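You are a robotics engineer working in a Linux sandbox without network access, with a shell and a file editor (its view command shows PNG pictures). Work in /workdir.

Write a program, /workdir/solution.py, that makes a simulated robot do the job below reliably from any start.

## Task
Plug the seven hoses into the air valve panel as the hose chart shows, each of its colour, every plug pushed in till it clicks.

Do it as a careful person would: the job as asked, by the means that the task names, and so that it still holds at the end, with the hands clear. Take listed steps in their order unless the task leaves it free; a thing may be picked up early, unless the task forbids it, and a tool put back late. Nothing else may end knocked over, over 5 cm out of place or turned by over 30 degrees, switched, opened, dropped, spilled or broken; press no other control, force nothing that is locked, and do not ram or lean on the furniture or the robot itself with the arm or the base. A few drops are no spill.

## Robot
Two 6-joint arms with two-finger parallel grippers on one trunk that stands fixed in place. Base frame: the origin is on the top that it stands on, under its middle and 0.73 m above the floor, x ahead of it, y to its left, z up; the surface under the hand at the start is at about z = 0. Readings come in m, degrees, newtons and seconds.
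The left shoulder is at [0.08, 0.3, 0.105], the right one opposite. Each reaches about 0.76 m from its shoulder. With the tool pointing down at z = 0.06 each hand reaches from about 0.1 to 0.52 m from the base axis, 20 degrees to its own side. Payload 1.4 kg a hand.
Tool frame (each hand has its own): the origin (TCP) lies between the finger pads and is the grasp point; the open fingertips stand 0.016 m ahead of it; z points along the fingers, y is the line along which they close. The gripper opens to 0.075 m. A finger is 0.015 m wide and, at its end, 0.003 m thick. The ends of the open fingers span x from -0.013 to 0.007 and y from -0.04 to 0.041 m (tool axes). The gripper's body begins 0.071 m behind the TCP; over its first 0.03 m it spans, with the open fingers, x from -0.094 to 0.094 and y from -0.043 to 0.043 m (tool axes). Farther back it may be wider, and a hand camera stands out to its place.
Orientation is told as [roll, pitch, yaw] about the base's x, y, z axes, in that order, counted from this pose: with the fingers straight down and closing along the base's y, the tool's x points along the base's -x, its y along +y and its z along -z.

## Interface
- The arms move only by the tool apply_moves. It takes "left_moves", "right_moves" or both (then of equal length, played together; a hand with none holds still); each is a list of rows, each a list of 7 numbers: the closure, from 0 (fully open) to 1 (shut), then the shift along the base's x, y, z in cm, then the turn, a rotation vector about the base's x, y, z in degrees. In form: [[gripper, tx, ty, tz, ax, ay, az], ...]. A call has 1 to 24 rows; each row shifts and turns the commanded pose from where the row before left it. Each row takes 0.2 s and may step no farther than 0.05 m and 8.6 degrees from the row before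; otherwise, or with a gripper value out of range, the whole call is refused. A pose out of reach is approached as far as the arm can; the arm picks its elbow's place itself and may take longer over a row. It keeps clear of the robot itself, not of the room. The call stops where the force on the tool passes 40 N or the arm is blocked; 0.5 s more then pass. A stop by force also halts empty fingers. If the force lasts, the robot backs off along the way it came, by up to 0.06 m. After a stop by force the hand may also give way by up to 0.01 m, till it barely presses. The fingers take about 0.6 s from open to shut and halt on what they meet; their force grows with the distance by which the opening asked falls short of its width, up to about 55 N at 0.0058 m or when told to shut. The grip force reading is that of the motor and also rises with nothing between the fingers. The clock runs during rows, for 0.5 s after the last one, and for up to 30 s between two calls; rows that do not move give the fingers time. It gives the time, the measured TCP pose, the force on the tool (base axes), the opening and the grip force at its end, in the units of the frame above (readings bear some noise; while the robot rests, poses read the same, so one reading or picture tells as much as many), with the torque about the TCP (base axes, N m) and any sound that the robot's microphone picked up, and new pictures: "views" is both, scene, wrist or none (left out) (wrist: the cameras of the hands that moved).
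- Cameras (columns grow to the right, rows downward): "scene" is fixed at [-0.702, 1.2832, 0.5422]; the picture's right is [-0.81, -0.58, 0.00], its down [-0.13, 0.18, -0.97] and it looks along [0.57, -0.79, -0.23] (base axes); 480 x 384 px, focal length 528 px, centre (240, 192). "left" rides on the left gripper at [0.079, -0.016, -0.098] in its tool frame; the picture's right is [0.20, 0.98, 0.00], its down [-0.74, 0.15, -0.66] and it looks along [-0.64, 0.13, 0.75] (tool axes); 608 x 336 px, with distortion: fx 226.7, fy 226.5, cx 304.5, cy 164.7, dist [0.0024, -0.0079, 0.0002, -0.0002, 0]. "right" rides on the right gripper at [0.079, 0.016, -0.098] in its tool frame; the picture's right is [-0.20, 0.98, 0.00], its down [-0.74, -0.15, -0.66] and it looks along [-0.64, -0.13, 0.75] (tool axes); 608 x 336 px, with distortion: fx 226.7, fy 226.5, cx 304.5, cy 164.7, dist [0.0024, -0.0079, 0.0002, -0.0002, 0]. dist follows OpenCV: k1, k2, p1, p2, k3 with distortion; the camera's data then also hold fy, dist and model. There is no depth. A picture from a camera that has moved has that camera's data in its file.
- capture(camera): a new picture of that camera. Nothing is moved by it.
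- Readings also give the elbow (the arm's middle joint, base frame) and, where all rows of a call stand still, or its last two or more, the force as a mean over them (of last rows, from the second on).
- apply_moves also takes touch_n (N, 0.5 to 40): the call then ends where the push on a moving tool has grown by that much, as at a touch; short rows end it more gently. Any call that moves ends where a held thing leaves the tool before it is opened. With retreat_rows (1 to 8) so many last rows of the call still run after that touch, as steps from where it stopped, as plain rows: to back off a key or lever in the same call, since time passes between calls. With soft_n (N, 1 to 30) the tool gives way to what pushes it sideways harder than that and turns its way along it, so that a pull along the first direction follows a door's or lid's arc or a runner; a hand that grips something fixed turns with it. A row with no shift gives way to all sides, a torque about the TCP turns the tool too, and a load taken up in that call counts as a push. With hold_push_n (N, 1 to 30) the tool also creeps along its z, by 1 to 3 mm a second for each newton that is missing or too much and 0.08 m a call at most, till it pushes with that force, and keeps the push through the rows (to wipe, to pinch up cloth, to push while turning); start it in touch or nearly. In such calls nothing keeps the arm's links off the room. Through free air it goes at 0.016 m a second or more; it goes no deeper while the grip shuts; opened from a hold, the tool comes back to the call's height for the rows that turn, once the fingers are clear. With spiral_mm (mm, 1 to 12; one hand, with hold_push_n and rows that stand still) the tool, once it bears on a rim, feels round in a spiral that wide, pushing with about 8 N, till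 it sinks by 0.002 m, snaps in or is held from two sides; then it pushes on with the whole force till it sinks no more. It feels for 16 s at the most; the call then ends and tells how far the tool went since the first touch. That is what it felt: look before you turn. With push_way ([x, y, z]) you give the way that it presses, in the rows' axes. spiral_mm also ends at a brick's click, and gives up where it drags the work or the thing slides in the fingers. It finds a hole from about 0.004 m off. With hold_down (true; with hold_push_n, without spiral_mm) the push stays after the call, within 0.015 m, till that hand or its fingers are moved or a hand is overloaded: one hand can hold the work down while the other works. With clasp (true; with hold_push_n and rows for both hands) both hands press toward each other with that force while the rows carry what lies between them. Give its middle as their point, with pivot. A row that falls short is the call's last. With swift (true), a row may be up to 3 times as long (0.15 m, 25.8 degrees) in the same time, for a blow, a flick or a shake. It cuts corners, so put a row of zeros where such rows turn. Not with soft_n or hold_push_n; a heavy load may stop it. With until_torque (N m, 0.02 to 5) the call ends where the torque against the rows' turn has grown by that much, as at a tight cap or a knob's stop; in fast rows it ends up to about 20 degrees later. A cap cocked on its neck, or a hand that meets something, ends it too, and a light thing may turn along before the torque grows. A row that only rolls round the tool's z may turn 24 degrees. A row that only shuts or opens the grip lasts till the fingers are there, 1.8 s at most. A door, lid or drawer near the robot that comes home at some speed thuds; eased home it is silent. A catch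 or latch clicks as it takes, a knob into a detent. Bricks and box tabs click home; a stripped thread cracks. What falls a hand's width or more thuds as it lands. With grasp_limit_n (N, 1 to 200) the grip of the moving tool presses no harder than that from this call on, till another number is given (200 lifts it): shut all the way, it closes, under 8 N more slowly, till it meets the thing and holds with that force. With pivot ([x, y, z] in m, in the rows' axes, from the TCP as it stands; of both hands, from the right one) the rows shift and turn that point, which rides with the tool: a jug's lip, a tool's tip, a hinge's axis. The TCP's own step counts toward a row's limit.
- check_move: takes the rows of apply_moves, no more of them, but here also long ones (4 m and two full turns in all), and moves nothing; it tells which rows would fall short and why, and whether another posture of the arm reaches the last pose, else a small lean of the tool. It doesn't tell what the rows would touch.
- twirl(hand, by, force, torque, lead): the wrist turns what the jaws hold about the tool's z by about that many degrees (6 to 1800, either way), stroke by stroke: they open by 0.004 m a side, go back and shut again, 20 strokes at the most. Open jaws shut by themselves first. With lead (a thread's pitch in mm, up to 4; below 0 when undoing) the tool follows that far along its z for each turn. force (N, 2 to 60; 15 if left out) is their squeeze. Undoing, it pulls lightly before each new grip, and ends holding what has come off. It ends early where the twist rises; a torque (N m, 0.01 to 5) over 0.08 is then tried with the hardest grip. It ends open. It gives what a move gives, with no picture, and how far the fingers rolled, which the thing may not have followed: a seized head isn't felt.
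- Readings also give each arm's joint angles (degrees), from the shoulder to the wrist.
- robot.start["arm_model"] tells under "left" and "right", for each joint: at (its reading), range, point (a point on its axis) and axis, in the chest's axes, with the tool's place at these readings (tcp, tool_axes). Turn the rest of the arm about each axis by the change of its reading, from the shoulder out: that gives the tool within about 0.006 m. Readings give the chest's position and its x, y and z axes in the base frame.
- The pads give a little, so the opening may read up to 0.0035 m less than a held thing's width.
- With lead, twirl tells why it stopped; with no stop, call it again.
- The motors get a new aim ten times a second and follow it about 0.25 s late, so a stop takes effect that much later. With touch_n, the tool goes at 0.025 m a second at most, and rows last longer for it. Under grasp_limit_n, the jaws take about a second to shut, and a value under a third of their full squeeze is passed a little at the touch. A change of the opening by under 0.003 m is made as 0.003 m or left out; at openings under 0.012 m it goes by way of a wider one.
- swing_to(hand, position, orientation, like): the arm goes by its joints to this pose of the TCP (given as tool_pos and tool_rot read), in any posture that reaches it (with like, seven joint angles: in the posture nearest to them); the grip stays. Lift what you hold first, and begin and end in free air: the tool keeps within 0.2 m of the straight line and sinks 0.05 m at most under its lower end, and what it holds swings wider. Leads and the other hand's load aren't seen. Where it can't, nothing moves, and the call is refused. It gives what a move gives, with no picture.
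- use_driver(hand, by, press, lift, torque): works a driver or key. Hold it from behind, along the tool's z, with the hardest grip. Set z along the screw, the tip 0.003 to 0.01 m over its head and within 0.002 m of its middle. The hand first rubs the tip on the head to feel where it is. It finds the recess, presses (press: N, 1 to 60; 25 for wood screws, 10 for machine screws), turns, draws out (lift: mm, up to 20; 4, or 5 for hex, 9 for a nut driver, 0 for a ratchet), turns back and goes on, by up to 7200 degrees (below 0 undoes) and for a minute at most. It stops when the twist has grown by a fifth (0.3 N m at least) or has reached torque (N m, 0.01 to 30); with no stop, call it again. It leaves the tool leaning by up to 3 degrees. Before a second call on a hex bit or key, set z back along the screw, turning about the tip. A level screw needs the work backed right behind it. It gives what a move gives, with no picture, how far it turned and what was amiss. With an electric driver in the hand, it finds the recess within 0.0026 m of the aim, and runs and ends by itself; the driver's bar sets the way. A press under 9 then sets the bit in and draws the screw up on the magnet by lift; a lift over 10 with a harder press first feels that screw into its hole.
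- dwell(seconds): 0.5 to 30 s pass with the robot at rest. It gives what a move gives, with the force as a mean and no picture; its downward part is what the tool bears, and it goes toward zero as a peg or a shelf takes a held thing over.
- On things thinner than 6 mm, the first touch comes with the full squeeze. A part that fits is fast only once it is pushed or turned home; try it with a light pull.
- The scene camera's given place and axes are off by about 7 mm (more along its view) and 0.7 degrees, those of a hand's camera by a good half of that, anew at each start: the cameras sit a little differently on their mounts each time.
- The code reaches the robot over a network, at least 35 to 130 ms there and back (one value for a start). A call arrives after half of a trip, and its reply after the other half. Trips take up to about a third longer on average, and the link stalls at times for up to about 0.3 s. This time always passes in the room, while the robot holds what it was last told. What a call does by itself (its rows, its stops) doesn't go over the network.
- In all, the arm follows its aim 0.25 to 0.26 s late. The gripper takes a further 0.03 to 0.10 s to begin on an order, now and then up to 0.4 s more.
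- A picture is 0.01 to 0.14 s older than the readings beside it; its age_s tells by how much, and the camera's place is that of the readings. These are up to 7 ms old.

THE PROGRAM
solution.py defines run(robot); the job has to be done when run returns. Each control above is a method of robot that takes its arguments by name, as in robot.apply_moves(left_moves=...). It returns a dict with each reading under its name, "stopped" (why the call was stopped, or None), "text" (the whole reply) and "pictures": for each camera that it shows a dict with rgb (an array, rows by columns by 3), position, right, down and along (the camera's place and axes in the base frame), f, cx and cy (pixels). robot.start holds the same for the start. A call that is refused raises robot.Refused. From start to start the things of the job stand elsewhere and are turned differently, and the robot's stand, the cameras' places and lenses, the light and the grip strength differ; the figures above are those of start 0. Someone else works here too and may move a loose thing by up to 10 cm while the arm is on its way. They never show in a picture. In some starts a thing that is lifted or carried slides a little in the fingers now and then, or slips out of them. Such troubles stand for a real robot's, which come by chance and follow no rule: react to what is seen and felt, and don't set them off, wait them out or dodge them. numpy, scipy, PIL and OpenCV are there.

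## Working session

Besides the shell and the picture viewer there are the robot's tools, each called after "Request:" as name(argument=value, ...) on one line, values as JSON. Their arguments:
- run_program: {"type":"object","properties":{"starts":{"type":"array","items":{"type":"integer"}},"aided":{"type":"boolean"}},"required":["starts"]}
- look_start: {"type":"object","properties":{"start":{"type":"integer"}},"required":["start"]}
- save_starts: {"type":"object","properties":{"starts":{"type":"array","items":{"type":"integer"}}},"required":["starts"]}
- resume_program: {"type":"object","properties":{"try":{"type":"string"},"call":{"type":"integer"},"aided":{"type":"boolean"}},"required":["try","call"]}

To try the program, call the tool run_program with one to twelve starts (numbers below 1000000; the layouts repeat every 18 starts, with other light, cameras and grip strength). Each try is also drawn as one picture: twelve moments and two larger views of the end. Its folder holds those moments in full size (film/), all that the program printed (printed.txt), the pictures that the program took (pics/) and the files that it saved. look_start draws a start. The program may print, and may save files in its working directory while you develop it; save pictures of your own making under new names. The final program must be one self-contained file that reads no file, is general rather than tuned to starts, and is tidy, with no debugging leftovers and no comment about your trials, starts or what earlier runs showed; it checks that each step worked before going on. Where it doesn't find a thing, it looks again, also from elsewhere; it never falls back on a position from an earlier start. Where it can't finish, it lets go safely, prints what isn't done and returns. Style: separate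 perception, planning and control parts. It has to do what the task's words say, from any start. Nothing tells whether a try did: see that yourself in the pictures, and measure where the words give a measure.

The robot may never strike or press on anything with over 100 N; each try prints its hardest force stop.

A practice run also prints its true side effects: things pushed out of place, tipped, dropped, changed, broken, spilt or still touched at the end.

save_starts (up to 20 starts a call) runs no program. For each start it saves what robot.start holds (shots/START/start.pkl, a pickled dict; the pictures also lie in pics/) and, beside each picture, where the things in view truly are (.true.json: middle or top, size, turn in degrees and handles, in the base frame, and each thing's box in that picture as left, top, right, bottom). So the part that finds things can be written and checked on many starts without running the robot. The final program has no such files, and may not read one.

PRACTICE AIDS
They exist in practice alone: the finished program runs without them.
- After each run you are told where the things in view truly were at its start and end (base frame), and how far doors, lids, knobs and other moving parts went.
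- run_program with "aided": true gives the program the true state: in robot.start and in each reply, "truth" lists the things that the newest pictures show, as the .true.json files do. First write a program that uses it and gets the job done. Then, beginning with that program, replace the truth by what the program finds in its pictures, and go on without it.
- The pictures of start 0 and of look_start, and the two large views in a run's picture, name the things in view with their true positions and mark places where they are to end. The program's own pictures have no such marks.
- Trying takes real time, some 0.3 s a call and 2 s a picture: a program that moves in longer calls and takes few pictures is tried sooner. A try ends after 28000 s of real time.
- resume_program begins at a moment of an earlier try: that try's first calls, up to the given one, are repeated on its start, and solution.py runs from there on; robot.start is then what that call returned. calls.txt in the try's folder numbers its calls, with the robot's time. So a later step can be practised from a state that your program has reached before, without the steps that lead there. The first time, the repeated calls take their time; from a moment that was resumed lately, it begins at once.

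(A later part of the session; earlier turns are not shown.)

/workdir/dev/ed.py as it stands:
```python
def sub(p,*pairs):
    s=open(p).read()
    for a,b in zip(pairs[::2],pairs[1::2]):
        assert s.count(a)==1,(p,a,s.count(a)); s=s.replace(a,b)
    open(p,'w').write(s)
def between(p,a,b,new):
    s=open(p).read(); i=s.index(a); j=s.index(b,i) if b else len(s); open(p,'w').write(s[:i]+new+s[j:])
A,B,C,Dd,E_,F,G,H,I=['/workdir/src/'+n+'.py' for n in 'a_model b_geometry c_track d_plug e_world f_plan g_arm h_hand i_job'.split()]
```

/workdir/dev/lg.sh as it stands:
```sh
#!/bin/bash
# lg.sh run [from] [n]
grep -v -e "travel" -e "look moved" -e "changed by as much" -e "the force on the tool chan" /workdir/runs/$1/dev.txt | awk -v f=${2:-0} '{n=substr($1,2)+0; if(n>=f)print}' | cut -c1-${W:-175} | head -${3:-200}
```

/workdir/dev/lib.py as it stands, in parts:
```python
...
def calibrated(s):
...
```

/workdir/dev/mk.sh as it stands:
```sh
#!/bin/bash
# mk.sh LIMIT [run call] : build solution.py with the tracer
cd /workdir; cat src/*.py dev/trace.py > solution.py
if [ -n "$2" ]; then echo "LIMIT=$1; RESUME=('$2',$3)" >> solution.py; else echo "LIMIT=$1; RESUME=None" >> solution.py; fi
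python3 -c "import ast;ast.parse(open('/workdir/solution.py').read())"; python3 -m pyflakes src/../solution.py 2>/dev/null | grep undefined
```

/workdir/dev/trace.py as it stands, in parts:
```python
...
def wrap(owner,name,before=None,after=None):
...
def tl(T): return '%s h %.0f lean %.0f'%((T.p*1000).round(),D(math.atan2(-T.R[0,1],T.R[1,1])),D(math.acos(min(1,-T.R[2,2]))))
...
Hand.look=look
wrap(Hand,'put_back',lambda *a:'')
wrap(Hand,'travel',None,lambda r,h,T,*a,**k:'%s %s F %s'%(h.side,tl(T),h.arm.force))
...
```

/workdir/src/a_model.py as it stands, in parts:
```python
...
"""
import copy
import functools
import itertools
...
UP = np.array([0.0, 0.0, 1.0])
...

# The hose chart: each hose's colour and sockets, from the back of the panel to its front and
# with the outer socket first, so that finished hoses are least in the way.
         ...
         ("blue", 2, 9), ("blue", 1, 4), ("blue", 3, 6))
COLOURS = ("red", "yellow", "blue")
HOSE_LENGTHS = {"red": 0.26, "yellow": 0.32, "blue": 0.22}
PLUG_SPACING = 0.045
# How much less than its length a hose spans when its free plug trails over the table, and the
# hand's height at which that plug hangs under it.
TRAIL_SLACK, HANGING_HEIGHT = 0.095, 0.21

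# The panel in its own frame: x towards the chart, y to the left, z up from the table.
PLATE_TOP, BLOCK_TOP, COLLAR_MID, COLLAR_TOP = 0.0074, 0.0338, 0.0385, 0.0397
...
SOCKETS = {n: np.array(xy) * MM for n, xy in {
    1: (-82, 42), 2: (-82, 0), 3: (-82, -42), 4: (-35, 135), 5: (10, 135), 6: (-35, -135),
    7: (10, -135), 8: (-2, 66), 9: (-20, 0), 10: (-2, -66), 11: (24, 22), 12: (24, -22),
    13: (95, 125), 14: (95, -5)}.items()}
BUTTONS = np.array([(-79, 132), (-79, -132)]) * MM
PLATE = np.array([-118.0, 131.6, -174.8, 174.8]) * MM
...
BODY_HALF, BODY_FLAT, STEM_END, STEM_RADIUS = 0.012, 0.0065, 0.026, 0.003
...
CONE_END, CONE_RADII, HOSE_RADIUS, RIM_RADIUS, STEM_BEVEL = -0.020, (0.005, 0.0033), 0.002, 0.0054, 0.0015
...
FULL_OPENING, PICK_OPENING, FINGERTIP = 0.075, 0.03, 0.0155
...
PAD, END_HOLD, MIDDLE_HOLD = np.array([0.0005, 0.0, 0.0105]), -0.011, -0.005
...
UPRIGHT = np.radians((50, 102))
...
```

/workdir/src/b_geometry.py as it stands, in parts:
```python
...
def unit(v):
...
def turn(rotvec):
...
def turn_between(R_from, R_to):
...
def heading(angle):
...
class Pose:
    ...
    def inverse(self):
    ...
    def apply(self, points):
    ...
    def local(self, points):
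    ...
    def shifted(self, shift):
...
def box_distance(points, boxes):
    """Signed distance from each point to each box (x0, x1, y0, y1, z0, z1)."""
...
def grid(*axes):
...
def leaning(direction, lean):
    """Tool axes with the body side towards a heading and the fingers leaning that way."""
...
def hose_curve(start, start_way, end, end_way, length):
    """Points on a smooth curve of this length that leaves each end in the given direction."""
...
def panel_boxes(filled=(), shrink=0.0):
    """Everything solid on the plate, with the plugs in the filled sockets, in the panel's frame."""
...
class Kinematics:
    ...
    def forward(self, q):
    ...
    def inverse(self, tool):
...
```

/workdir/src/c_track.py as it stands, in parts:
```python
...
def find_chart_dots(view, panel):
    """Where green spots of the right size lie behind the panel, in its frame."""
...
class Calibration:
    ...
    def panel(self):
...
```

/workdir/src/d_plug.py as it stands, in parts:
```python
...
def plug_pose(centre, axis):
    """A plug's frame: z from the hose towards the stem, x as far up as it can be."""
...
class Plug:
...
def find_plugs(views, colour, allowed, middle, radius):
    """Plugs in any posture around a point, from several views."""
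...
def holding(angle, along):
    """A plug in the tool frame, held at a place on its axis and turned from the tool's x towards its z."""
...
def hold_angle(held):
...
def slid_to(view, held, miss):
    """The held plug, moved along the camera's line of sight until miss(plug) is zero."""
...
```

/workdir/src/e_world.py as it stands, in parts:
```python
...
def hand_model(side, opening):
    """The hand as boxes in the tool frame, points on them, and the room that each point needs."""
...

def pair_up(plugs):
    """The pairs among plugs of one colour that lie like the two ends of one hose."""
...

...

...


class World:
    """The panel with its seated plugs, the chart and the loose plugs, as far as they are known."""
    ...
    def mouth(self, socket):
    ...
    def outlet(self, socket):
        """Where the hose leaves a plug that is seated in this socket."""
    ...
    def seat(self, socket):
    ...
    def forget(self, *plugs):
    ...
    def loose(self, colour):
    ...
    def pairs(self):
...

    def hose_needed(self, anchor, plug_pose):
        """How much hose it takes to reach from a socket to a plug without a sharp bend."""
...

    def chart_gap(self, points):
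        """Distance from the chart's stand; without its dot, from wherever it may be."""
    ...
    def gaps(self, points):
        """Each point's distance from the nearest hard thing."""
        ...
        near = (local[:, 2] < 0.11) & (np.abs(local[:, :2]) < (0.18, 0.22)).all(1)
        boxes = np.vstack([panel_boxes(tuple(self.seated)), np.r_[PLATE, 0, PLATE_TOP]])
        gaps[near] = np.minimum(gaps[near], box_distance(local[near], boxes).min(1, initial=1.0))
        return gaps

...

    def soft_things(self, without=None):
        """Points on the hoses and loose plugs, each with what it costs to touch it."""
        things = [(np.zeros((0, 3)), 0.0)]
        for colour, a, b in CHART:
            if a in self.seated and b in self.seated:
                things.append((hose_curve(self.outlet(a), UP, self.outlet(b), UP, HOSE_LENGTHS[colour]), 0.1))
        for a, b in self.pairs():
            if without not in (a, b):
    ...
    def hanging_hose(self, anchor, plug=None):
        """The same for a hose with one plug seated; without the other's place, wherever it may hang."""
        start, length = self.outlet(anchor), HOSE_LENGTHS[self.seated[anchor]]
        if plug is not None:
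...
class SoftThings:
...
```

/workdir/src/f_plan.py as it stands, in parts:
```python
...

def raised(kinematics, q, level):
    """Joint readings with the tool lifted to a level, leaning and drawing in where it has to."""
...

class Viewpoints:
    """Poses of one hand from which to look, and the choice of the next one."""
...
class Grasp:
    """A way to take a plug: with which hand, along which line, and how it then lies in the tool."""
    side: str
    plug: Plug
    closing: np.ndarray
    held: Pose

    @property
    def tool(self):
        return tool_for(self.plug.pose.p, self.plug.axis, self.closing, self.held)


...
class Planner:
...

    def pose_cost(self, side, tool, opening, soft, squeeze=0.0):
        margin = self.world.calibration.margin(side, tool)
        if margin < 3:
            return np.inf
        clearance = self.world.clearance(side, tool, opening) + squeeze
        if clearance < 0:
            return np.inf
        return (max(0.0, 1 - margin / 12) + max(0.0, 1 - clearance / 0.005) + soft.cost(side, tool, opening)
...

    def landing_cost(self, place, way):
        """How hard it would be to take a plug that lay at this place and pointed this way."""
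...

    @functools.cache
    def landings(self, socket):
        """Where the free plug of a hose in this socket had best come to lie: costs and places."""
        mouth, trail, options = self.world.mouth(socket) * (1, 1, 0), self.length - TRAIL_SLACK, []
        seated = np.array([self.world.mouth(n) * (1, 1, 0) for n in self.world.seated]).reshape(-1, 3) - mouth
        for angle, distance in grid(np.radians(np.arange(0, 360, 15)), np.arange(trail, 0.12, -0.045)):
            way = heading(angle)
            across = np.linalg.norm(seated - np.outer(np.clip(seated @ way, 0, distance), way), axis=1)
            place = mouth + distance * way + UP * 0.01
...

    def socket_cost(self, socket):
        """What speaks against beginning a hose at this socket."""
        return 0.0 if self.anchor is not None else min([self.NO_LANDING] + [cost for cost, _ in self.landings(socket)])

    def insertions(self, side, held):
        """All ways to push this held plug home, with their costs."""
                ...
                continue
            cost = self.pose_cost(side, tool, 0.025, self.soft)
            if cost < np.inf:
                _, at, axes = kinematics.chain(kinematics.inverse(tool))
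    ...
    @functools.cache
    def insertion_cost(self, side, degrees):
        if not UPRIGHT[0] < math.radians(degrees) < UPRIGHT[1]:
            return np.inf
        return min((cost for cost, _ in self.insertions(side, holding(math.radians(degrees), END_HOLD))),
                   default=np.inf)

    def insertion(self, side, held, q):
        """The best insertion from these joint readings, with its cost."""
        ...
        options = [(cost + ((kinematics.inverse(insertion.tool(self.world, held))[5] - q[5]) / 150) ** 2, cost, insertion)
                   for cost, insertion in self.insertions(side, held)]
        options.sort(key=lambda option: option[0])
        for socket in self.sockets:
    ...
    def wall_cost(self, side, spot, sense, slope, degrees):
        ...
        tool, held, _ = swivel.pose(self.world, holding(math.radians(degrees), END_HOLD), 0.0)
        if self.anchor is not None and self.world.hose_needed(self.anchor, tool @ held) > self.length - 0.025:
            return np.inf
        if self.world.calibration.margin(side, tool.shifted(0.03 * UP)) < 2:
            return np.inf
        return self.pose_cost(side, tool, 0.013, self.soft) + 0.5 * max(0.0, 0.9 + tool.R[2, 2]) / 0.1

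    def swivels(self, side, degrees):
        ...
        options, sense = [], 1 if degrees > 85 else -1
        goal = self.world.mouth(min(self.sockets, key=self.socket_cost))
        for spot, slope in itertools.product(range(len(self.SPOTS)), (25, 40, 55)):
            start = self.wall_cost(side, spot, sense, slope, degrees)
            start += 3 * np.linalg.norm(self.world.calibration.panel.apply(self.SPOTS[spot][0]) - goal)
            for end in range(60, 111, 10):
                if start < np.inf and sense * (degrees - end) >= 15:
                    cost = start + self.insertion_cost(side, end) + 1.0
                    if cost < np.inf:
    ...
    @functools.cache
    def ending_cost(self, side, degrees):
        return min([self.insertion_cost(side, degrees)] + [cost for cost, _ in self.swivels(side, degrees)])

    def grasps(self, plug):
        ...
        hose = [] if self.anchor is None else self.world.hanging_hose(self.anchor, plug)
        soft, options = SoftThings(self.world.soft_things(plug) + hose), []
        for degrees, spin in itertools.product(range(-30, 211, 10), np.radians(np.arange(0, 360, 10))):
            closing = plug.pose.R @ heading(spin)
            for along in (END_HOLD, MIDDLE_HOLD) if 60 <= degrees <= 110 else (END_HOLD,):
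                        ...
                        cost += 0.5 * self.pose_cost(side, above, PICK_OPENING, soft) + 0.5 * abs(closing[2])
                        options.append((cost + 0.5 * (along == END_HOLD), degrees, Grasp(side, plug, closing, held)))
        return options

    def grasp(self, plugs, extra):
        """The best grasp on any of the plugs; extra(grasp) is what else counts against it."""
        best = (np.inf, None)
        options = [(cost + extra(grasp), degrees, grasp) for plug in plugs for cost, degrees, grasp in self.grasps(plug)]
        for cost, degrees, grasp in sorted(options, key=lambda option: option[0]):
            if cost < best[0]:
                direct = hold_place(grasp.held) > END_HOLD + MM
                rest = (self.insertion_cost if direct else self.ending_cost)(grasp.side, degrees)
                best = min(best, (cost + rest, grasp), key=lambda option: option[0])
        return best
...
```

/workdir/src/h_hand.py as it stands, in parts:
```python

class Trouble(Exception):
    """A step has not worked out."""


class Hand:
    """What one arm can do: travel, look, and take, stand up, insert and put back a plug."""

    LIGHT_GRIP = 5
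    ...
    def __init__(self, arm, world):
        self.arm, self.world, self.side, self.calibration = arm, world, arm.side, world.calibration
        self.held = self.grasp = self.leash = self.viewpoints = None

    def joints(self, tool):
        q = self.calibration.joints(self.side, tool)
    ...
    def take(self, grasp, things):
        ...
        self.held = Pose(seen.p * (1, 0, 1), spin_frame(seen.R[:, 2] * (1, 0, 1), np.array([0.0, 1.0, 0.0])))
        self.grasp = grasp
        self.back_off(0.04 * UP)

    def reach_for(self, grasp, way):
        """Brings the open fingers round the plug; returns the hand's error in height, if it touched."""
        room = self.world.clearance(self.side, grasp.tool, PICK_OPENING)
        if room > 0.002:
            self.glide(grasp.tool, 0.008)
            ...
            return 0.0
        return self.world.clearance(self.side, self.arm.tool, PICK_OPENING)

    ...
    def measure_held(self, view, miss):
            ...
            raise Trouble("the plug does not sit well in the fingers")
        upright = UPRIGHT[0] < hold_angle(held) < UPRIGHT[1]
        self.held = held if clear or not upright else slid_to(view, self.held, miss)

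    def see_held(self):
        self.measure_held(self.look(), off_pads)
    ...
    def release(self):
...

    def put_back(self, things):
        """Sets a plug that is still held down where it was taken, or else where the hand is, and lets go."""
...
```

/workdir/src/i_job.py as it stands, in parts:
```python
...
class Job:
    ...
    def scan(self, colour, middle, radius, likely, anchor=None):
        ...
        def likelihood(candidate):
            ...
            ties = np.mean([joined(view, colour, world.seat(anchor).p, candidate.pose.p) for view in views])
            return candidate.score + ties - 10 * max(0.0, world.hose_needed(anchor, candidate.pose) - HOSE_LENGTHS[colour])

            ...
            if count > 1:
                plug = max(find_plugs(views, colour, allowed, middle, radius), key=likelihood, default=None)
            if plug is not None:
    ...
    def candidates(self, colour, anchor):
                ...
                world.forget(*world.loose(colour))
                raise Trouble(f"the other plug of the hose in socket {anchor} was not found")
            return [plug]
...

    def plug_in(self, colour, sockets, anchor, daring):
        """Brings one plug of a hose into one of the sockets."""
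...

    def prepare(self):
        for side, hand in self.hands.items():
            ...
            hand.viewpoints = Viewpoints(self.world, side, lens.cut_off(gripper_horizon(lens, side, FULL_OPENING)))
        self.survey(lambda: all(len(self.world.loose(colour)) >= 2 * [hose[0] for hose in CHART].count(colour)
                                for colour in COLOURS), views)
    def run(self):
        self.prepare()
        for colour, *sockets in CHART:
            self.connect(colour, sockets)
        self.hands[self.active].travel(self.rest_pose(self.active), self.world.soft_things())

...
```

View /workdir/runs/030_start5/film.png

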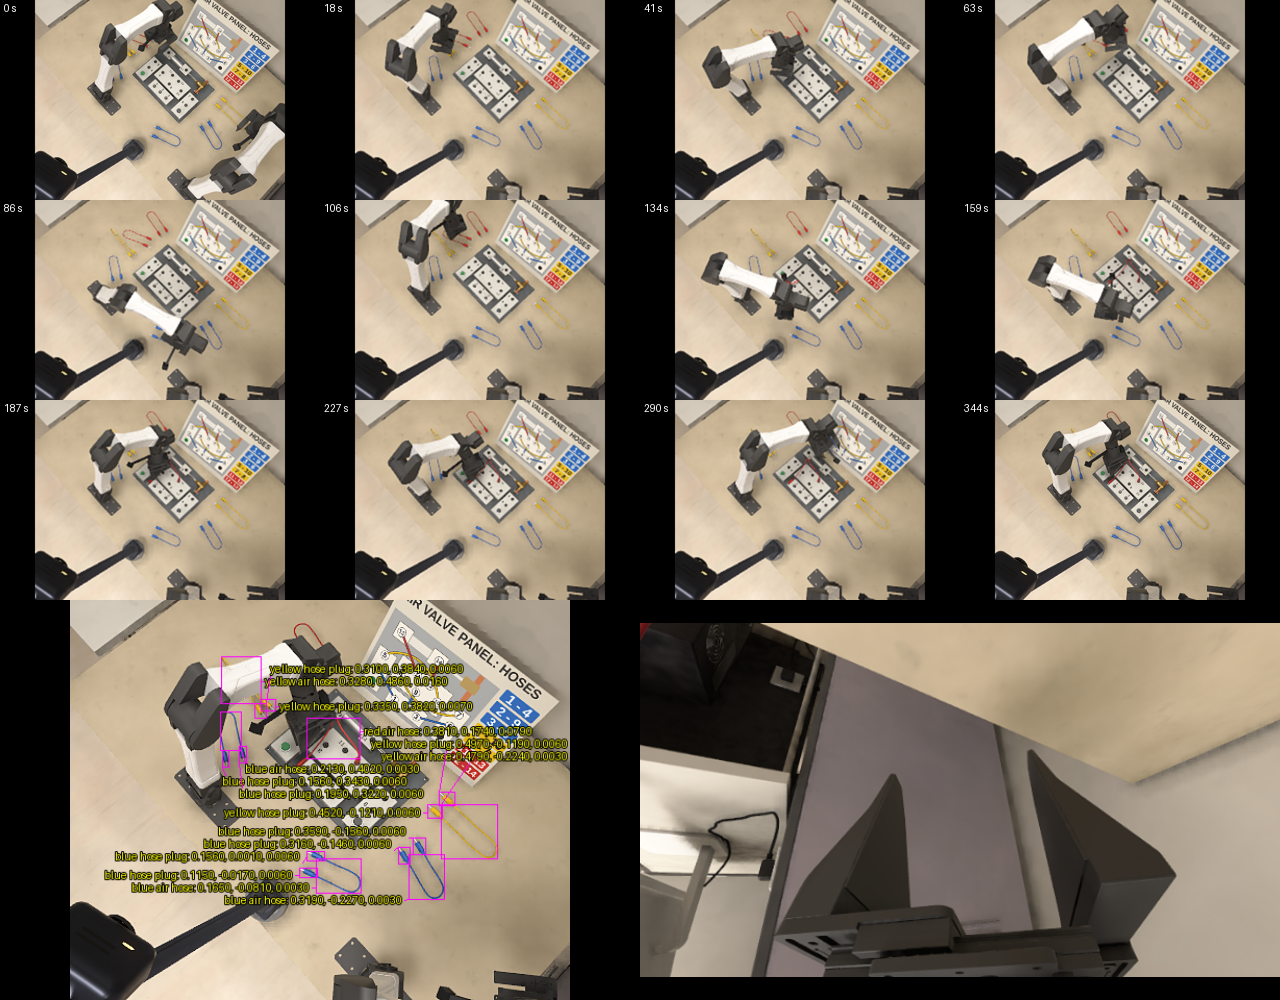

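```bash
cd /workdir && cp -r src dev/src_030 && cat > /tmp/e.py <<'EOF'
exec(open('/workdir/dev/ed.py').read())
between(A,"# The hose chart: each","PLUG_SPACING =",'''COLOURS = ("red", "yellow", "blue")
HOSE_LENGTHS = {"red": 0.26, "yellow": 0.32, "blue": 0.22}
Hose = collections.namedtuple("Hose", "colour sockets")
# The hose chart, from the back of the panel to its front, so that finished hoses are least in the way.
CHART = (Hose("red", (12, 14)), Hose("red", (11, 13)), Hose("yellow", (5, 10)), Hose("yellow", (7, 8)),
         Hose("blue", (2, 9)), Hose("blue", (1, 4)), Hose("blue", (3, 6)))
''')
sub(A,"import copy\n","import collections\nimport copy\n",
"BUTTONS =","# The sockets from which a hose reaches well out over the table.\nOUTER_SOCKETS = (1, 2, 3, 4, 5, 6, 7, 13)\nBUTTONS =")
# world
between(E_,"    def hose_needed(","    def chart_gap",'''    def ends(self, hose):
        return [socket for socket, other in self.seated.items() if other == hose]

    def slack(self, anchor, point, way):
        """How much hose is left over if it runs from its socket to a point that it leaves in this direction."""
        chord = self.outlet(anchor) - point
        bends = np.arccos(np.clip([-unit(chord)[2], unit(chord) @ way], -1, 1))
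        return HOSE_LENGTHS[self.seated[anchor].colour] - np.linalg.norm(chord) - 0.016 * (bends - np.sin(bends)).sum()

    def held_slack(self, anchor, tool, held, outlet):
        """The same for a hose that leaves the fingers on this side of the tool's x."""
        rear = held.apply(UP * CONE_END)
        gate = np.array([max(rear[0], 0.012) if outlet > 0 else min(rear[0], -0.008 - 0.7 * (PAD - rear)[2]),
                         0.0, rear[2] - 0.8 * (PAD - rear)[2]])
        return self.slack(anchor, tool.apply(gate), outlet * tool.R[:, 0]) - 1.3 * np.linalg.norm(gate - rear)

''')
sub(E_,'''        boxes = np.vstack([panel_boxes(tuple(self.seated)), np.r_[PLATE, 0, PLATE_TOP]])
        gaps[near] = np.minimum(gaps[near], box_distance(local[near], boxes).min(1, initial=1.0))
''','''        gaps[near] = np.minimum(gaps[near], box_distance(local[near], solids(tuple(self.seated))).min(1, initial=1.0))
''',
'''    def soft_things(self, without=None):''','''    def headroom(self, side, tool, opening):
        """How far the hand can sink before it meets the table or the panel."""
        points, boxes = self.calibration.panel.local(tool.apply(hand_model(side, opening)[1])), solids(tuple(self.seated))
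        over = ((points[:, None, :2] > boxes[:, [0, 2]]) & (points[:, None, :2] < boxes[:, [1, 3]])).all(2)
        return (points[:, 2] - (over * boxes[:, 5]).max(1)).min()

    def soft_things(self, without=None):''',
'''        for colour, a, b in CHART:
            if a in self.seated and b in self.seated:
                things.append((hose_curve(self.outlet(a), UP, self.outlet(b), UP, HOSE_LENGTHS[colour]), 0.1))
''','''        for hose in CHART:
            if len(self.ends(hose)) == 2:
                a, b = map(self.outlet, self.ends(hose))
                things.append((hose_curve(a, UP, b, UP, HOSE_LENGTHS[hose.colour]), 0.1))
''',
"HOSE_LENGTHS[self.seated[anchor]]","HOSE_LENGTHS[self.seated[anchor].colour]",
"def pair_up(plugs):",'''@functools.cache
def solids(filled):
    """All that a hand can knock against on the panel, as boxes in the panel's frame."""
    collars = [(x - 0.008, x + 0.008, y - 0.008, y + 0.008, 0, COLLAR_TOP) for x, y in SOCKETS.values()]
    return np.vstack([panel_boxes(filled), collars, np.r_[PLATE, 0, PLATE_TOP]])


def pair_up(plugs):''')
# routes
between(F,"def raised(","class Viewpoints",'''def raised(kinematics, q, level, reach):
    """Joint readings with the tool at least this high and this far out, as nearly as the arm can."""
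    tool = kinematics.forward(q)
    outward = max(0.0, reach - np.linalg.norm((tool.p - kinematics.base)[:2]))
    if tool.p[2] > level - 0.01 and not outward:
        return q
    out = heading(-kinematics.sign * math.radians(q[0]))
    for lean, inward in sorted(grid(np.arange(0, 0.9, 0.15), np.arange(0, 0.2, 0.025)).tolist(),
                               key=lambda option: option[0] + 12 * option[1]):
        lifted = kinematics.inverse(Pose(np.r_[tool.p[:2], max(level, tool.p[2])] + (outward - inward) * out,
                                         turn(np.cross(out, UP) * lean) @ tool.R))
        if lifted is not None and kinematics.margin(lifted) > 1:
            return lifted
    return q


def tautness(slack):
    """What it costs to leave a hose no more than this much slack."""
    return (max(0.0, 0.08 - slack) / 0.035) ** 2


def plan_route(world, soft, side, start, end, opening, held, leash, lift):
    """The joint path that lifts, crosses and lowers the hand with the least risk, or None.

    leash is the socket of the held plug's hose and the side on which it leaves the fingers; lift is
    the least level of the crossing.
    """
    calibration, options = world.calibration, {}
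    kinematics = calibration.kinematics[side]
    for reach, level in itertools.product((0.0, 0.22), np.maximum((0.0, 0.075, 0.1, 0.13, 0.17, 0.21, 0.26), lift)):
        stops = [start, raised(kinematics, start, level, reach), raised(kinematics, end, level, reach), end]
        if np.array(stops).tobytes() in options:
            continue
        path = [q for a, b in zip(stops, stops[1:]) for q in joint_line(a, b)] or [end]
        checked = [q for a, b in zip(stops, stops[1:]) for q in joint_line(a, b, 4.0)][:-1]
        cost, least = 0.03 * len(checked), 1.0
        for q in checked:
            tool = calibration.tool(side, q)
            gap = world.clearance(side, tool, opening)
            if held is not None:
                gap = min(gap, world.gaps((tool @ held).apply([UP * STEM_END]))[0] - 0.004)
            if leash is not None:
                cost += 0.2 * tautness(world.held_slack(leash[0], tool, held, leash[1]))
            cost += 3 * max(0.0, 1 - gap / 0.02) ** 2 + 0.3 * soft.cost(side, tool, opening, 0.02)
            least = min(least, gap)
        options[np.array(stops).tobytes()] = (cost if least > -0.004 else np.inf, path)
    cost, path = min(options.values(), key=lambda option: option[0])
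    return path if cost < np.inf else None


''')
sub(F,'''    """A way to take a plug: with which hand, along which line, and how it then lies in the tool."""
    side: str
    plug: Plug
    closing: np.ndarray
    held: Pose
''','''    """A way to take a plug: with which hand, along which line, and how it then lies in the tool.

    outlet is the side of the tool's x on which the hose leaves the fingers.
    """
    side: str
    plug: Plug
    closing: np.ndarray
    held: Pose
    outlet: int
''',
'''    def pose_cost(self, side, tool, opening, soft, squeeze=0.0):
        margin = self.world.calibration.margin(side, tool)
        if margin < 3:
            return np.inf
        clearance = self.world.clearance(side, tool, opening) + squeeze
''','''    def pose_cost(self, side, tool, opening, soft, squeeze=0.0):
        """What speaks against a pose; it may lie by the squeeze too low."""
        margin = self.world.calibration.margin(side, tool)
        if margin < 3:
            return np.inf
        clearance = self.world.clearance(side, tool.shifted(1.5 * squeeze * UP), opening) - 0.5 * squeeze
''',
'''    def landing_cost(self, place, way):''','''    def leash_cost(self, tool, held, outlet):
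        slack = 1.0 if self.anchor is None else self.world.held_slack(self.anchor, tool, held, outlet)
        return tautness(slack) if slack > 0.025 else np.inf

    def landing_cost(self, place, way):''',
'''    def insertions(self, side, held):''','''    def insertions(self, side, held, outlet):''',
'''            cost = self.pose_cost(side, tool, 0.025, self.soft)
''','''            cost = self.pose_cost(side, tool, 0.025, self.soft) + self.leash_cost(tool, held, outlet)
''',
'''    def insertion_cost(self, side, degrees):
        if not UPRIGHT[0] < math.radians(degrees) < UPRIGHT[1]:
            return np.inf
        return min((cost for cost, _ in self.insertions(side, holding(math.radians(degrees), END_HOLD))),
                   default=np.inf)

    def insertion(self, side, held, q):''','''    def insertion_cost(self, side, degrees, outlet):
        if not UPRIGHT[0] < math.radians(degrees) < UPRIGHT[1]:
            return np.inf
        return min((cost for cost, _ in self.insertions(side, holding(math.radians(degrees), END_HOLD), outlet)),
                   default=np.inf)

    def insertion(self, side, held, outlet, q):''',
'''in self.insertions(side, held)]
''','''in self.insertions(side, held, outlet)]
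''',
'''        if self.anchor is not None and self.world.hose_needed(self.anchor, tool @ held) > self.length - 0.025:
            return np.inf
        if self''','''        if self''',
'''        return self.pose_cost(side, tool, 0.013, self.soft) + 0.5 * max(0.0, 0.9 + tool.R[2, 2]) / 0.1
''','''        return (self.pose_cost(side, tool, 0.013, self.soft) + 0.5 * max(0.0, 0.9 + tool.R[2, 2]) / 0.1
                + 0.5 * self.leash_cost(tool, held, sense))
''',
'''        goal = self.world.mouth(min(self.sockets, key=self.socket_cost))
''','',
'''            start += 3 * np.linalg.norm(self.world.calibration.panel.apply(self.SPOTS[spot][0]) - goal)
            for end in range(60, 111, 10):''','''            start += 0.6 * self.distance_cost(self.world.calibration.panel.apply(self.SPOTS[spot][0]))
            for end in (70, 80, 90):''',
"self.insertion_cost(side, end) + 1.0","self.insertion_cost(side, end, sense) + 1.0",
'''    def insertions(''','''    def distance_cost(self, place):
        """What it costs to bring a plug from this place to the best of the sockets."""
        costs = np.array([self.socket_cost(socket) for socket in self.sockets])
        return (5 * np.linalg.norm([self.world.mouth(socket) - place for socket in self.sockets], axis=1)
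                + costs - costs.min()).min()

    def insertions(''',
'''    def ending_cost(self, side, degrees):
        return min([self.insertion_cost(side, degrees)] + [cost for cost, _ in self.swivels(side, degrees)])
''','''    def ending_cost(self, side, degrees, outlet):
        return min([self.insertion_cost(side, degrees, outlet)] + [cost for cost, _ in self.swivels(side, degrees)])
''',
'''        soft, options = SoftThings(self.world.soft_things(plug) + hose), []
''','''        soft, options = SoftThings(self.world.soft_things(plug) + hose), []
        back = -plug.axis if self.anchor is None else 0.5 * unit(self.world.outlet(self.anchor) - plug.rear) - plug.axis
''',
'''                        options.append((cost + 0.5 * (along == END_HOLD), degrees, Grasp(side, plug, closing, held)))
''','''                        grasp = Grasp(side, plug, closing, held, 1 if back @ tool.R[:, 0] > 0 else -1)
                        options.append((cost + 0.5 * (along == END_HOLD), degrees, grasp))
''',
'''    def grasp(self, plugs, extra):
        """The best grasp on any of the plugs; extra(grasp) is what else counts against it."""
        best = (np.inf, None)
        options = [(cost + extra(grasp), degrees, grasp) for plug in plugs for cost, degrees, grasp in self.grasps(plug)]
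''','''    def grasp(self, plugs, active):
        """The best grasp on any of the plugs, with its cost; the active side is preferred."""
        best = (np.inf, None)
        options = [(cost + distance + 0.4 * (grasp.side != active), degrees, grasp)
                   for plug in plugs for distance in [self.distance_cost(plug.pose.p)]
                   for cost, degrees, grasp in self.grasps(plug)]
''',
"(grasp.side, degrees)\n","(grasp.side, degrees, grasp.outlet)\n",
'''    def socket_cost(self, socket):
''','''    @functools.cache
    def socket_cost(self, socket):
''',
'''    def distance_cost(''','''    def lay_down(self, side, held, outlet, tool):
        """The pose over free table at which a hand that is now at this pose had best let go of a plug, or None."""
        socket = min(self.sockets, key=self.socket_cost) if self.anchor is None else self.anchor
        best = (np.inf, None)
        for (cost, place), angle in itertools.product(self.landings(socket)[:8], np.radians(np.arange(0, 360, 30))):
            pose = Pose(place + 0.06 * UP, leaning(angle, 0.0))
            cost += (self.pose_cost(side, pose, PICK_OPENING, self.soft) + self.leash_cost(pose, held, outlet)
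                     + 2 * np.linalg.norm(place - tool.p) + 0.2 * np.linalg.norm(turn_between(tool.R, pose.R)))
            best = min(best, (cost, pose), key=lambda option: option[0])
        return best[1]

    def distance_cost(''',
"for n in self.world.seated]).reshape(-1, 3) - mouth","for n in self.world.seated if n != socket]).reshape(-1, 3)",
"across = np.linalg.norm(seated - np.outer(np.clip(seated @ way, 0, distance), way), axis=1)",
"along = np.clip((seated - mouth) @ way, 0, distance)\n            across = np.linalg.norm(seated - mouth - np.outer(along, way), axis=1)",
)
sub(H,'''        room = self.world.clearance(self.side, grasp.tool, PICK_OPENING)
''','''        room = self.world.headroom(self.side, grasp.tool, PICK_OPENING)
''',"return self.world.clearance(self.side, self.arm.tool, PICK_OPENING)","return self.world.headroom(self.side, self.arm.tool, PICK_OPENING)",
'''        upright = UPRIGHT[0] < hold_angle(held) < UPRIGHT[1]
        self.held = held if clear or not upright else slid_to(view, self.held, miss)
''','''        upright = UPRIGHT[0] < hold_angle(held) < UPRIGHT[1]
        confirmed, self.last_angle = abs(hold_angle(held) - self.last_angle) < 0.06, hold_angle(held)
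        self.held = held if clear or confirmed or not upright else slid_to(view, self.held, miss)
''',
"        self.held = self.grasp = self.leash = self.viewpoints = None\n","        self.held = self.grasp = self.leash = self.viewpoints = None\n        self.last_angle = math.inf\n",
"        self.grasp = grasp\n","        self.grasp, self.last_angle = grasp, math.inf\n")
between(H,"    def put_back(",None,'''    def put_down(self, tool, things):
        """Sets a plug that is still held down from this pose, or else from where the hand is, and lets go."""
        if self.arm.width > 0.003:
            with contextlib.suppress(Trouble):
                if tool is not None:
                    self.travel(tool, things)
            with contextlib.suppress(Trouble):
                room = self.world.headroom(self.side, self.arm.tool, PICK_OPENING)
                self.feel_down(self.arm.tool.shifted(-min(room - 0.004, self.tip[2]) * UP))
        self.release()
''')
sub(A,"import copy\n","import contextlib\nimport copy\n")
sub(I,"world.hose_needed(anchor, candidate.pose) - HOSE_LENGTHS[colour])","-world.slack(anchor, candidate.rear, -candidate.axis))",
"plug = max(find_plugs(views, colour, allowed, middle, radius), key=likelihood, default=None)",
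"""found = find_plugs(views, colour, allowed, middle, radius)
                plug = max((one for one in found if known.query(one.pose.p)[0] > 0.018), key=likelihood, default=None)""",
"[hose[0] for hose in CHART]","[hose.colour for hose in CHART]",
'''        for colour, *sockets in CHART:
            self.connect(colour, sockets)
''','''        for hose in CHART:
            self.connect(hose)
''')
between(I,"    def plug_in(","    def prepare(",'''    def first_sockets(self, hose):
        """Where a hose can be begun: at an outer socket of its own, or else for a while at another one."""
        near = [n for n in OUTER_SOCKETS if n not in self.world.seated and min(
            np.linalg.norm(SOCKETS[n] - SOCKETS[m]) for m in hose.sockets) < HOSE_LENGTHS[hose.colour] - 0.1]
        return [n for n in near if n in hose.sockets] or near

    def plug_in(self, hose, source, daring):
        """Brings a plug of the hose into a socket: the one in the source socket, or else a loose one."""
        world = self.world
        anchor = next((n for n in world.ends(hose) if n != source), None)
        plugs = self.candidates(hose.colour, anchor) if source is None else [Plug(hose.colour, world.seat(source))]
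        world.seated.pop(source, None)
        sockets = self.first_sockets(hose) if anchor is None else [n for n in hose.sockets if n not in world.seated]
        try:
            _, grasp = Planner(world, hose.colour, sockets, anchor, daring).grasp(plugs, self.active)
            if grasp is None:
                raise Stuck(f"no {hose.colour} plug can be reached")
            partner = world.partner(grasp.plug)
            things = world.soft_things() + ([] if anchor is None else world.hanging_hose(anchor, grasp.plug))
            hand = self.use(grasp.side, things)
            self.lost_at = grasp.plug.pose.p
            hand.take(grasp, things)
        except Trouble:
            if source is not None:
                world.seated[source] = hose
            raise
        world.forget(grasp.plug, partner)
        hand.leash = None if anchor is None else (anchor, grasp.outlet)
        planner = Planner(world, hose.colour, sockets, anchor, daring)
        try:
            insertion = self.bring_home(hand, planner)
        except Trouble:
            hand.put_down(planner.lay_down(hand.side, hand.held, grasp.outlet, hand.arm.tool), world.soft_things())
            self.lost_at = hand.arm.tool.p
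            raise
        world.seated[insertion.socket], self.lost_at = hose, insertion.landing

    def bring_home(self, hand, planner):
        """Stands the held plug upright, if need be, and inserts it; returns the insertion."""
        things = self.world.soft_things()
        for _ in range(4):
            cost, insertion = planner.insertion(hand.side, hand.held, hand.grasp.outlet, hand.arm.q)
            swivel_cost, swivel = planner.swivel(hand.side, hand.held, hand.arm.q)
            if swivel_cost < cost:
                hand.stand_up(swivel, things)
            elif insertion is None:
                break
            elif hand.insert(insertion, things):
                return insertion
        raise Trouble("the plug could not be brought upright")

    def connect(self, hose):
        """Plugs one hose in at both ends, trying anew after any trouble."""
        failures = setbacks = 0
        while failures < self.TRIES and sorted(self.world.ends(hose)) != sorted(hose.sockets):
            ends = self.world.ends(hose)
            source = next((n for n in ends if (n not in hose.sockets if len(ends) == 2 else setbacks > 2)), None)
            if ends and self.lost_at is None:
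                self.lost_at = self.world.mouth(ends[0])
            try:
                self.plug_in(hose, source, 0.4 * failures)
                setbacks = 0
            except Trouble as trouble:
                failures += 1
                setbacks = (setbacks + (3 if isinstance(trouble, Stuck) else 1)) * bool(self.world.ends(hose))
                print(f"Hose {hose.sockets[0]}-{hose.sockets[1]}: {trouble}; trying again.")
                if self.active is not None and self.hands[self.active].arm.tool.p[2] < 0.1:
                    self.hands[self.active].release()
        self.lost_at = None

''')
sub(I,'raise Trouble(f"the other plug of','raise Stuck(f"the other plug of')
sub(G,'''class Trouble(Exception):
    """A step has not worked out."""
''','''class Trouble(Exception):
    """A step has not worked out."""


class Stuck(Trouble):
    """Another try at the same step would fare no better."""
''') if 'class Trouble' in open(G).read() else sub(H,'''class Trouble(Exception):
    """A step has not worked out."""
''','''class Trouble(Exception):
    """A step has not worked out."""


class Stuck(Trouble):
    """Another try at the same step would fare no better."""
''')
sub('/workdir/dev/trace.py',"wrap(Hand,'put_back',lambda *a:'')","wrap(Hand,'put_down',lambda h,T,t:'none' if T is None else tl(T))")
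sub('/workdir/dev/lg.sh','-e "travel"','-e "travel ->"')
EOF
python3 /tmp/e.py && dev/mk.sh 7 && cat > dev/t10.py <<'EOF'
exec(open('dev/lib.py').read())
PL=pickle.load(open('dev/plugs.pkl','rb'))
D=math.degrees
def step(w,hose,plugs,sockets,anchor,tag):
    cal=w.calibration; t=time.time(); P=Planner(w,hose.colour,sockets,anchor)
    cost,g=P.grasp(plugs,None)
    if g is None: print('   ',tag,hose,'NONE',[p.pose.p.round(2) for p in plugs]); return
    o=w.partner(g.plug); w.forget(g.plug,o); P=Planner(w,hose.colour,sockets,anchor)
    q=cal.joints(g.side,g.tool); c2,sw=P.swivel(g.side,g.held,q); c3,ins=P.insertion(g.side,g.held,g.outlet,q); held=g.held; ws=''
    if c2<c3:
        tool,held,tip=sw.pose(w,g.held,1.0); c3,ins=P.insertion(g.side,held,g.outlet,cal.joints(g.side,tool))
        ws='| wall %s %.0f>%.0f'%((sw.spot[:2]*1000).round(),D(sw.slope),D(sw.angle))
        if anchor: ws+=' sl %.0f %.0f'%(1000*w.held_slack(anchor,*sw.pose(w,g.held,0)[:2],g.outlet),1000*w.held_slack(anchor,tool,held,g.outlet))
    if ins is None: print('   ',tag,hose,'NOINS'); return
    if V or cost>6: print('   ',tag,hose.colour[0],'%.1f'%cost,g.side[0],'phi %.0f'%(D(hold_angle(g.held))),ws,'| ins',ins.socket,'%.1f'%c3,'h %.0f'%(D(math.atan2(ins.closing[1],ins.closing[0]))-90),('land %s'%(None if ins.landing is None else (cal.panel.local(ins.landing)[:2]*1000).round())) if not anchor else 'sl %.0f'%(1000*w.held_slack(anchor,ins.tool(w,held),held,g.outlet)),'%.1fs'%(time.time()-t))
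    w.seated[ins.socket]=hose
    return ins
V=sys.argv[1]=='v'
for s in map(int,sys.argv[2:]):
    st,cal,W,T=calibrated(s); w=World(cal)
    dots=[d for v in W for d in find_chart_dots(v,cal.panel)]
    w.dot=np.median(dots,0) if dots else None
    w.plugs=[Plug(c,Pose(p,R)) for c,p,R in PL[s]]
    print('==',s,cal.panel.p,len(dots),w.dot,len(w.plugs),len(w.pairs()))
    job=Job.__new__(Job); job.world=w
    for hose in CHART:
        ins=step(w,hose,w.loose(hose.colour),job.first_sockets(hose),None,'1')
        if ins is not None and ins.landing is not None:
            way=unit((ins.landing-w.mouth(ins.socket))*(1,1,0))
            step(w,hose,[Plug(hose.colour,plug_pose(ins.landing,way-0.25*UP))],[n for n in hose.sockets if n not in w.seated],ins.socket,'2')
            if ins.socket not in hose.sockets and len(w.ends(hose))==2:
                del w.seated[ins.socket]
                step(w,hose,[Plug(hose.colour,w.seat(ins.socket))],[n for n in hose.sockets if n not in w.seated],w.ends(hose)[0],'3')
        for n in w.ends(hose): del w.seated[n]
        for n in hose.sockets: w.seated[n]=hose
EOF
python3 dev/t10.py v 2 0 & python3 dev/t10.py v 16 > /tmp/o2; wait; cat /tmp/o2
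```

```text
Traceback (most recent call last):
  File "/workdir/dev/t10.py", line 4, in <module>
    for s in map(int,sys.argv[1:]):
             ~~~^^^^^^^^^^^^^^^^^^
ValueError: invalid literal for int() with base 10: 'v'
Traceback (most recent call last):
  File "/workdir/dev/t10.py", line 4, in <module>
    for s in map(int,sys.argv[1:]):
             ~~~^^^^^^^^^^^^^^^^^^
ValueError: invalid literal for int() with base 10: 'v'
```

```bash
cd /workdir && sleep 15; head -3 dev/t10.py; grep -c "def lay_down" src/f_plan.py; (python3 dev/t10.py v 2 0 > /tmp/o1 2>&1 & python3 dev/t10.py v 16 > /tmp/o2 2>&1; wait); cat /tmp/o1 /tmp/o2
```

```text
exec(open('dev/lib.py').read())
PL=pickle.load(open('dev/plugs.pkl','rb'))
D=math.degrees
1
Traceback (most recent call last):
  File "/workdir/dev/t10.py", line 4, in <module>
    for s in map(int,sys.argv[1:]):
             ~~~^^^^^^^^^^^^^^^^^^
ValueError: invalid literal for int() with base 10: 'v'
Traceback (most recent call last):
  File "/workdir/dev/t10.py", line 4, in <module>
    for s in map(int,sys.argv[1:]):
             ~~~^^^^^^^^^^^^^^^^^^
ValueError: invalid literal for int() with base 10: 'v'
```

```bash
cd /workdir && echo "exit 0" >> dev/mk.sh; cat > dev/t10.py <<'EOF'
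exec(open('dev/lib.py').read())
PL=pickle.load(open('dev/plugs.pkl','rb'))
D=math.degrees
def step(w,hose,plugs,sockets,anchor,tag):
    cal=w.calibration; t=time.time(); P=Planner(w,hose.colour,sockets,anchor)
    cost,g=P.grasp(plugs,None)
    if g is None: print('   ',tag,hose,'NONE',[p.pose.p.round(2) for p in plugs]); return
    o=w.partner(g.plug); w.forget(g.plug,o); P=Planner(w,hose.colour,sockets,anchor)
    q=cal.joints(g.side,g.tool); c2,sw=P.swivel(g.side,g.held,q); c3,ins=P.insertion(g.side,g.held,g.outlet,q); held=g.held; ws=''
    if c2<c3:
        tool,held,tip=sw.pose(w,g.held,1.0); c3,ins=P.insertion(g.side,held,g.outlet,cal.joints(g.side,tool))
        ws='| wall %s %.0f>%.0f'%((sw.spot[:2]*1000).round(),D(sw.slope),D(sw.angle))
        if anchor: ws+=' sl %.0f %.0f'%(1000*w.held_slack(anchor,*sw.pose(w,g.held,0)[:2],g.outlet),1000*w.held_slack(anchor,tool,held,g.outlet))
    if ins is None: print('   ',tag,hose,'NOINS'); return
    if V or cost>6.5: print('   ',tag,hose.colour[0],'%.1f'%cost,g.side[0],'phi %.0f'%(D(hold_angle(g.held))),ws,'| ins',ins.socket,'%.1f'%c3,'h %.0f'%(D(math.atan2(ins.closing[1],ins.closing[0]))-90),('land %s'%(None if ins.landing is None else (cal.panel.local(ins.landing)[:2]*1000).round())) if not anchor else 'sl %.0f'%(1000*w.held_slack(anchor,ins.tool(w,held),held,g.outlet)),'%.1fs'%(time.time()-t))
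    w.seated[ins.socket]=hose
    return ins
V=sys.argv[1]=='v'
for s in map(int,sys.argv[2:]):
    st,cal,W,T=calibrated(s); w=World(cal)
    dots=[d for v in W for d in find_chart_dots(v,cal.panel)]
    w.dot=np.median(dots,0) if dots else None
    w.plugs=[Plug(c,Pose(p,R)) for c,p,R in PL[s]]
    print('==',s,cal.panel.p,len(dots),w.dot,len(w.plugs),len(w.pairs()))
    job=Job.__new__(Job); job.world=w
    for hose in CHART:
        ins=step(w,hose,w.loose(hose.colour),job.first_sockets(hose),None,'1')
        if ins is not None and ins.landing is not None:
            way=unit((ins.landing-w.mouth(ins.socket))*(1,1,0))
            step(w,hose,[Plug(hose.colour,plug_pose(ins.landing,way-0.25*UP))],[n for n in hose.sockets if n not in w.seated],ins.socket,'2')
            if ins.socket not in hose.sockets and len(w.ends(hose))==2:
                del w.seated[ins.socket]
                step(w,hose,[Plug(hose.colour,w.seat(ins.socket))],[n for n in hose.sockets if n not in w.seated],w.ends(hose)[0],'3')
        for n in w.ends(hose): del w.seated[n]
        for n in hose.sockets: w.seated[n]=hose
EOF
(python3 dev/t10.py v 2 0 > /tmp/o1 2>&1 & python3 dev/t10.py v 16 > /tmp/o2 2>&1; wait); cat /tmp/o1 /tmp/o2
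```

```text
== 2 [0.37 0.02 0.  ] 5 [0.24 0.09 0.05] 13 6
    1 r 2.7 l phi 170 | wall [ 80. 144.] 25>80 | ins 13 0.0 h -90 land [ 35. 229.] 3.1s
    2 r 3.7 l phi 10 | wall [ 80. 144.] 25>80 sl 139 153 | ins 12 0.1 h 15 sl 74 0.7s
    3 r 1.8 l phi 60  | ins 14 0.6 h -105 sl 157 0.7s
    1 r 2.9 l phi 0 | wall [ 80. 144.] 25>80 | ins 13 0.0 h 45 land [ 35. 229.] 1.0s
    2 r 3.8 l phi 10 | wall [ 80. 144.] 25>90 sl 139 144 | ins 11 0.4 h 75 sl 119 0.7s
    1 y 2.7 l phi 170 | wall [ -3. 162.] 25>80 | ins 5 0.0 h -120 land [-25. 265.] 1.6s
    2 y 4.0 l phi 170 | wall [-105.   12.] 25>80 sl 73 80 | ins 10 0.0 h -30 sl 92 0.8s
    1 y 2.9 r phi 170 | wall [  20. -162.] 25>80 | ins 7 0.0 h 75 land [  77. -252.] 1.3s
    2 y 5.7 r phi 160 | wall [-105.  -36.] 25>70 sl 79 89 | ins 8 1.9 h 0 sl 76 0.6s
    1 b 3.3 l phi 160 | wall [-74. 162.] 25>80 | ins 2 0.0 h -105 land [-170.   89.] 2.4s
    2 b 4.5 r phi 160 | wall [-105.  -60.] 25>90 sl 76 97 | ins 9 1.2 h -210 sl 86 1.0s
    1 b 4.0 r phi 160 | wall [ -50. -162.] 25>80 | ins 1 0.1 h -255 land [-207.   42.] 1.6s
    2 b 3.9 l phi 160 | wall [-105.  108.] 25>80 sl 74 89 | ins 4 0.2 h 60 sl 102 1.1s
    1 b 3.0 r phi 170 | wall [ -50. -162.] 25>80 | ins 6 0.2 h -240 land [ -68. -256.] 1.5s
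    2 b 4.3 r phi 10 | wall [  20. -162.] 25>90 sl 82 89 | ins 3 0.5 h -60 sl 101 1.0s
== 0 [ 0.37 -0.08  0.  ] 9 [0.19 0.1  0.05] 14 7
    1 r 2.9 l phi 170 | wall [ -3. 162.] 25>80 | ins 5 0.0 h -75 land [ 70. 239.] 2.7s
    2 Hose(colour='red', sockets=(12, 14)) NONE [array([0.44, 0.16, 0.01])]
    1 r 3.2 l phi 170 | wall [ 20. 162.] 25>70 | ins 13 0.2 h -90 land [ 64. 241.] 0.7s
    2 Hose(colour='red', sockets=(11, 13)) NONE [array([0.43, 0.16, 0.01])]
    1 y 2.8 l phi 170 | wall [ -3. 162.] 25>80 | ins 5 0.0 h -120 land [-25. 265.] 1.4s
    2 y 4.2 r phi 150 | wall [-105.   12.] 40>80 sl 75 80 | ins 10 0.0 h -30 sl 92 0.7s
    1 y 2.8 r phi 0 | wall [  20. -162.] 25>80 | ins 7 0.0 h -45 land [  57. -309.] 1.5s
    2 y 5.4 r phi 160 | wall [-105.  -36.] 25>80 sl 79 92 | ins 8 1.2 h 75 sl 104 1.1s
    1 b 3.0 l phi 160 | wall [-105.   36.] 25>80 | ins 2 0.0 h -60 land [-171.   88.] 2.2s
    2 b 4.5 r phi 160 | wall [-105.  -60.] 25>90 sl 76 97 | ins 9 1.2 h -210 sl 86 1.2s
    1 b 3.4 r phi 10 | wall [ -97. -162.] 25>80 | ins 1 0.1 h 90 land [-190.  -21.] 2.1s
    2 b 3.5 l phi 170 | wall [-105.  108.] 25>80 sl 78 89 | ins 4 0.2 h 60 sl 102 1.3s
    1 b 2.8 r phi 10 | wall [ -50. -162.] 25>80 | ins 6 0.2 h -75 land [ -67. -256.] 1.8s
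    2 b 3.9 r phi 10 | wall [ -74. -162.] 25>90 sl 88 96 | ins 3 0.5 h -60 sl 101 1.1s
== 16 [0.31 0.27 0.  ] 3 [0.22 0.11 0.05] 13 6
    1 r 2.9 l phi 0 | wall [ 94. 144.] 25>80 | ins 5 0.0 h 90 land [ 70. 239.] 2.6s
    2 r 3.6 l phi 170 | wall [109. 144.] 25>80 sl 107 111 | ins 12 0.0 h -120 sl 85 0.7s
    3 r 1.5 l phi 80  | ins 14 0.0 h 75 sl 157 0.5s
    1 r 3.2 l phi 0 | wall [109. 144.] 25>80 | ins 13 0.0 h 75 land [ 95. 245.] 0.8s
    2 r 4.5 l phi 170 | wall [ 20. 162.] 25>90 sl 102 116 | ins 11 1.6 h -90 sl 117 1.0s
    1 y 2.9 l phi 0 | wall [ -3. 162.] 25>80 | ins 5 0.0 h 75 land [-25. 265.] 1.1s
    2 y 4.2 l phi 160 | wall [-105.  131.] 25>80 sl 97 108 | ins 10 0.0 h -45 sl 98 1.0s
    1 y 2.8 l phi 0 | wall [ -27. -162.] 25>80 | ins 7 0.0 h -75 land [-170. -135.] 1.2s
    2 y 5.5 l phi 160 | wall [-105.  -36.] 25>90 sl 79 96 | ins 8 1.9 h 75 sl 103 1.9s
    1 b 3.6 l phi 0 | wall [ -74. -162.] 25>80 | ins 2 0.0 h -60 land [-171.  -88.] 2.2s
    2 b 5.1 l phi 160 | wall [-105.  -60.] 25>80 sl 76 92 | ins 9 2.3 h 75 sl 124 1.5s
    1 b 3.2 l phi 0 | wall [-74. 162.] 25>80 | ins 4 0.2 h 60 land [-97. 243.] 1.7s
    2 b 3.5 l phi 10 | wall [-97. 162.] 25>80 sl 79 92 | ins 1 0.2 h 90 sl 98 1.3s
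    1 b 2.9 l phi 0 | wall [ -50. -162.] 25>80 | ins 6 0.1 h -60 land [ -68. -256.] 1.6s
    2 b 4.7 l phi 170 | wall [-105. -108.] 25>90 sl 47 59 | ins 3 0.7 h -120 sl 60 1.0s
```

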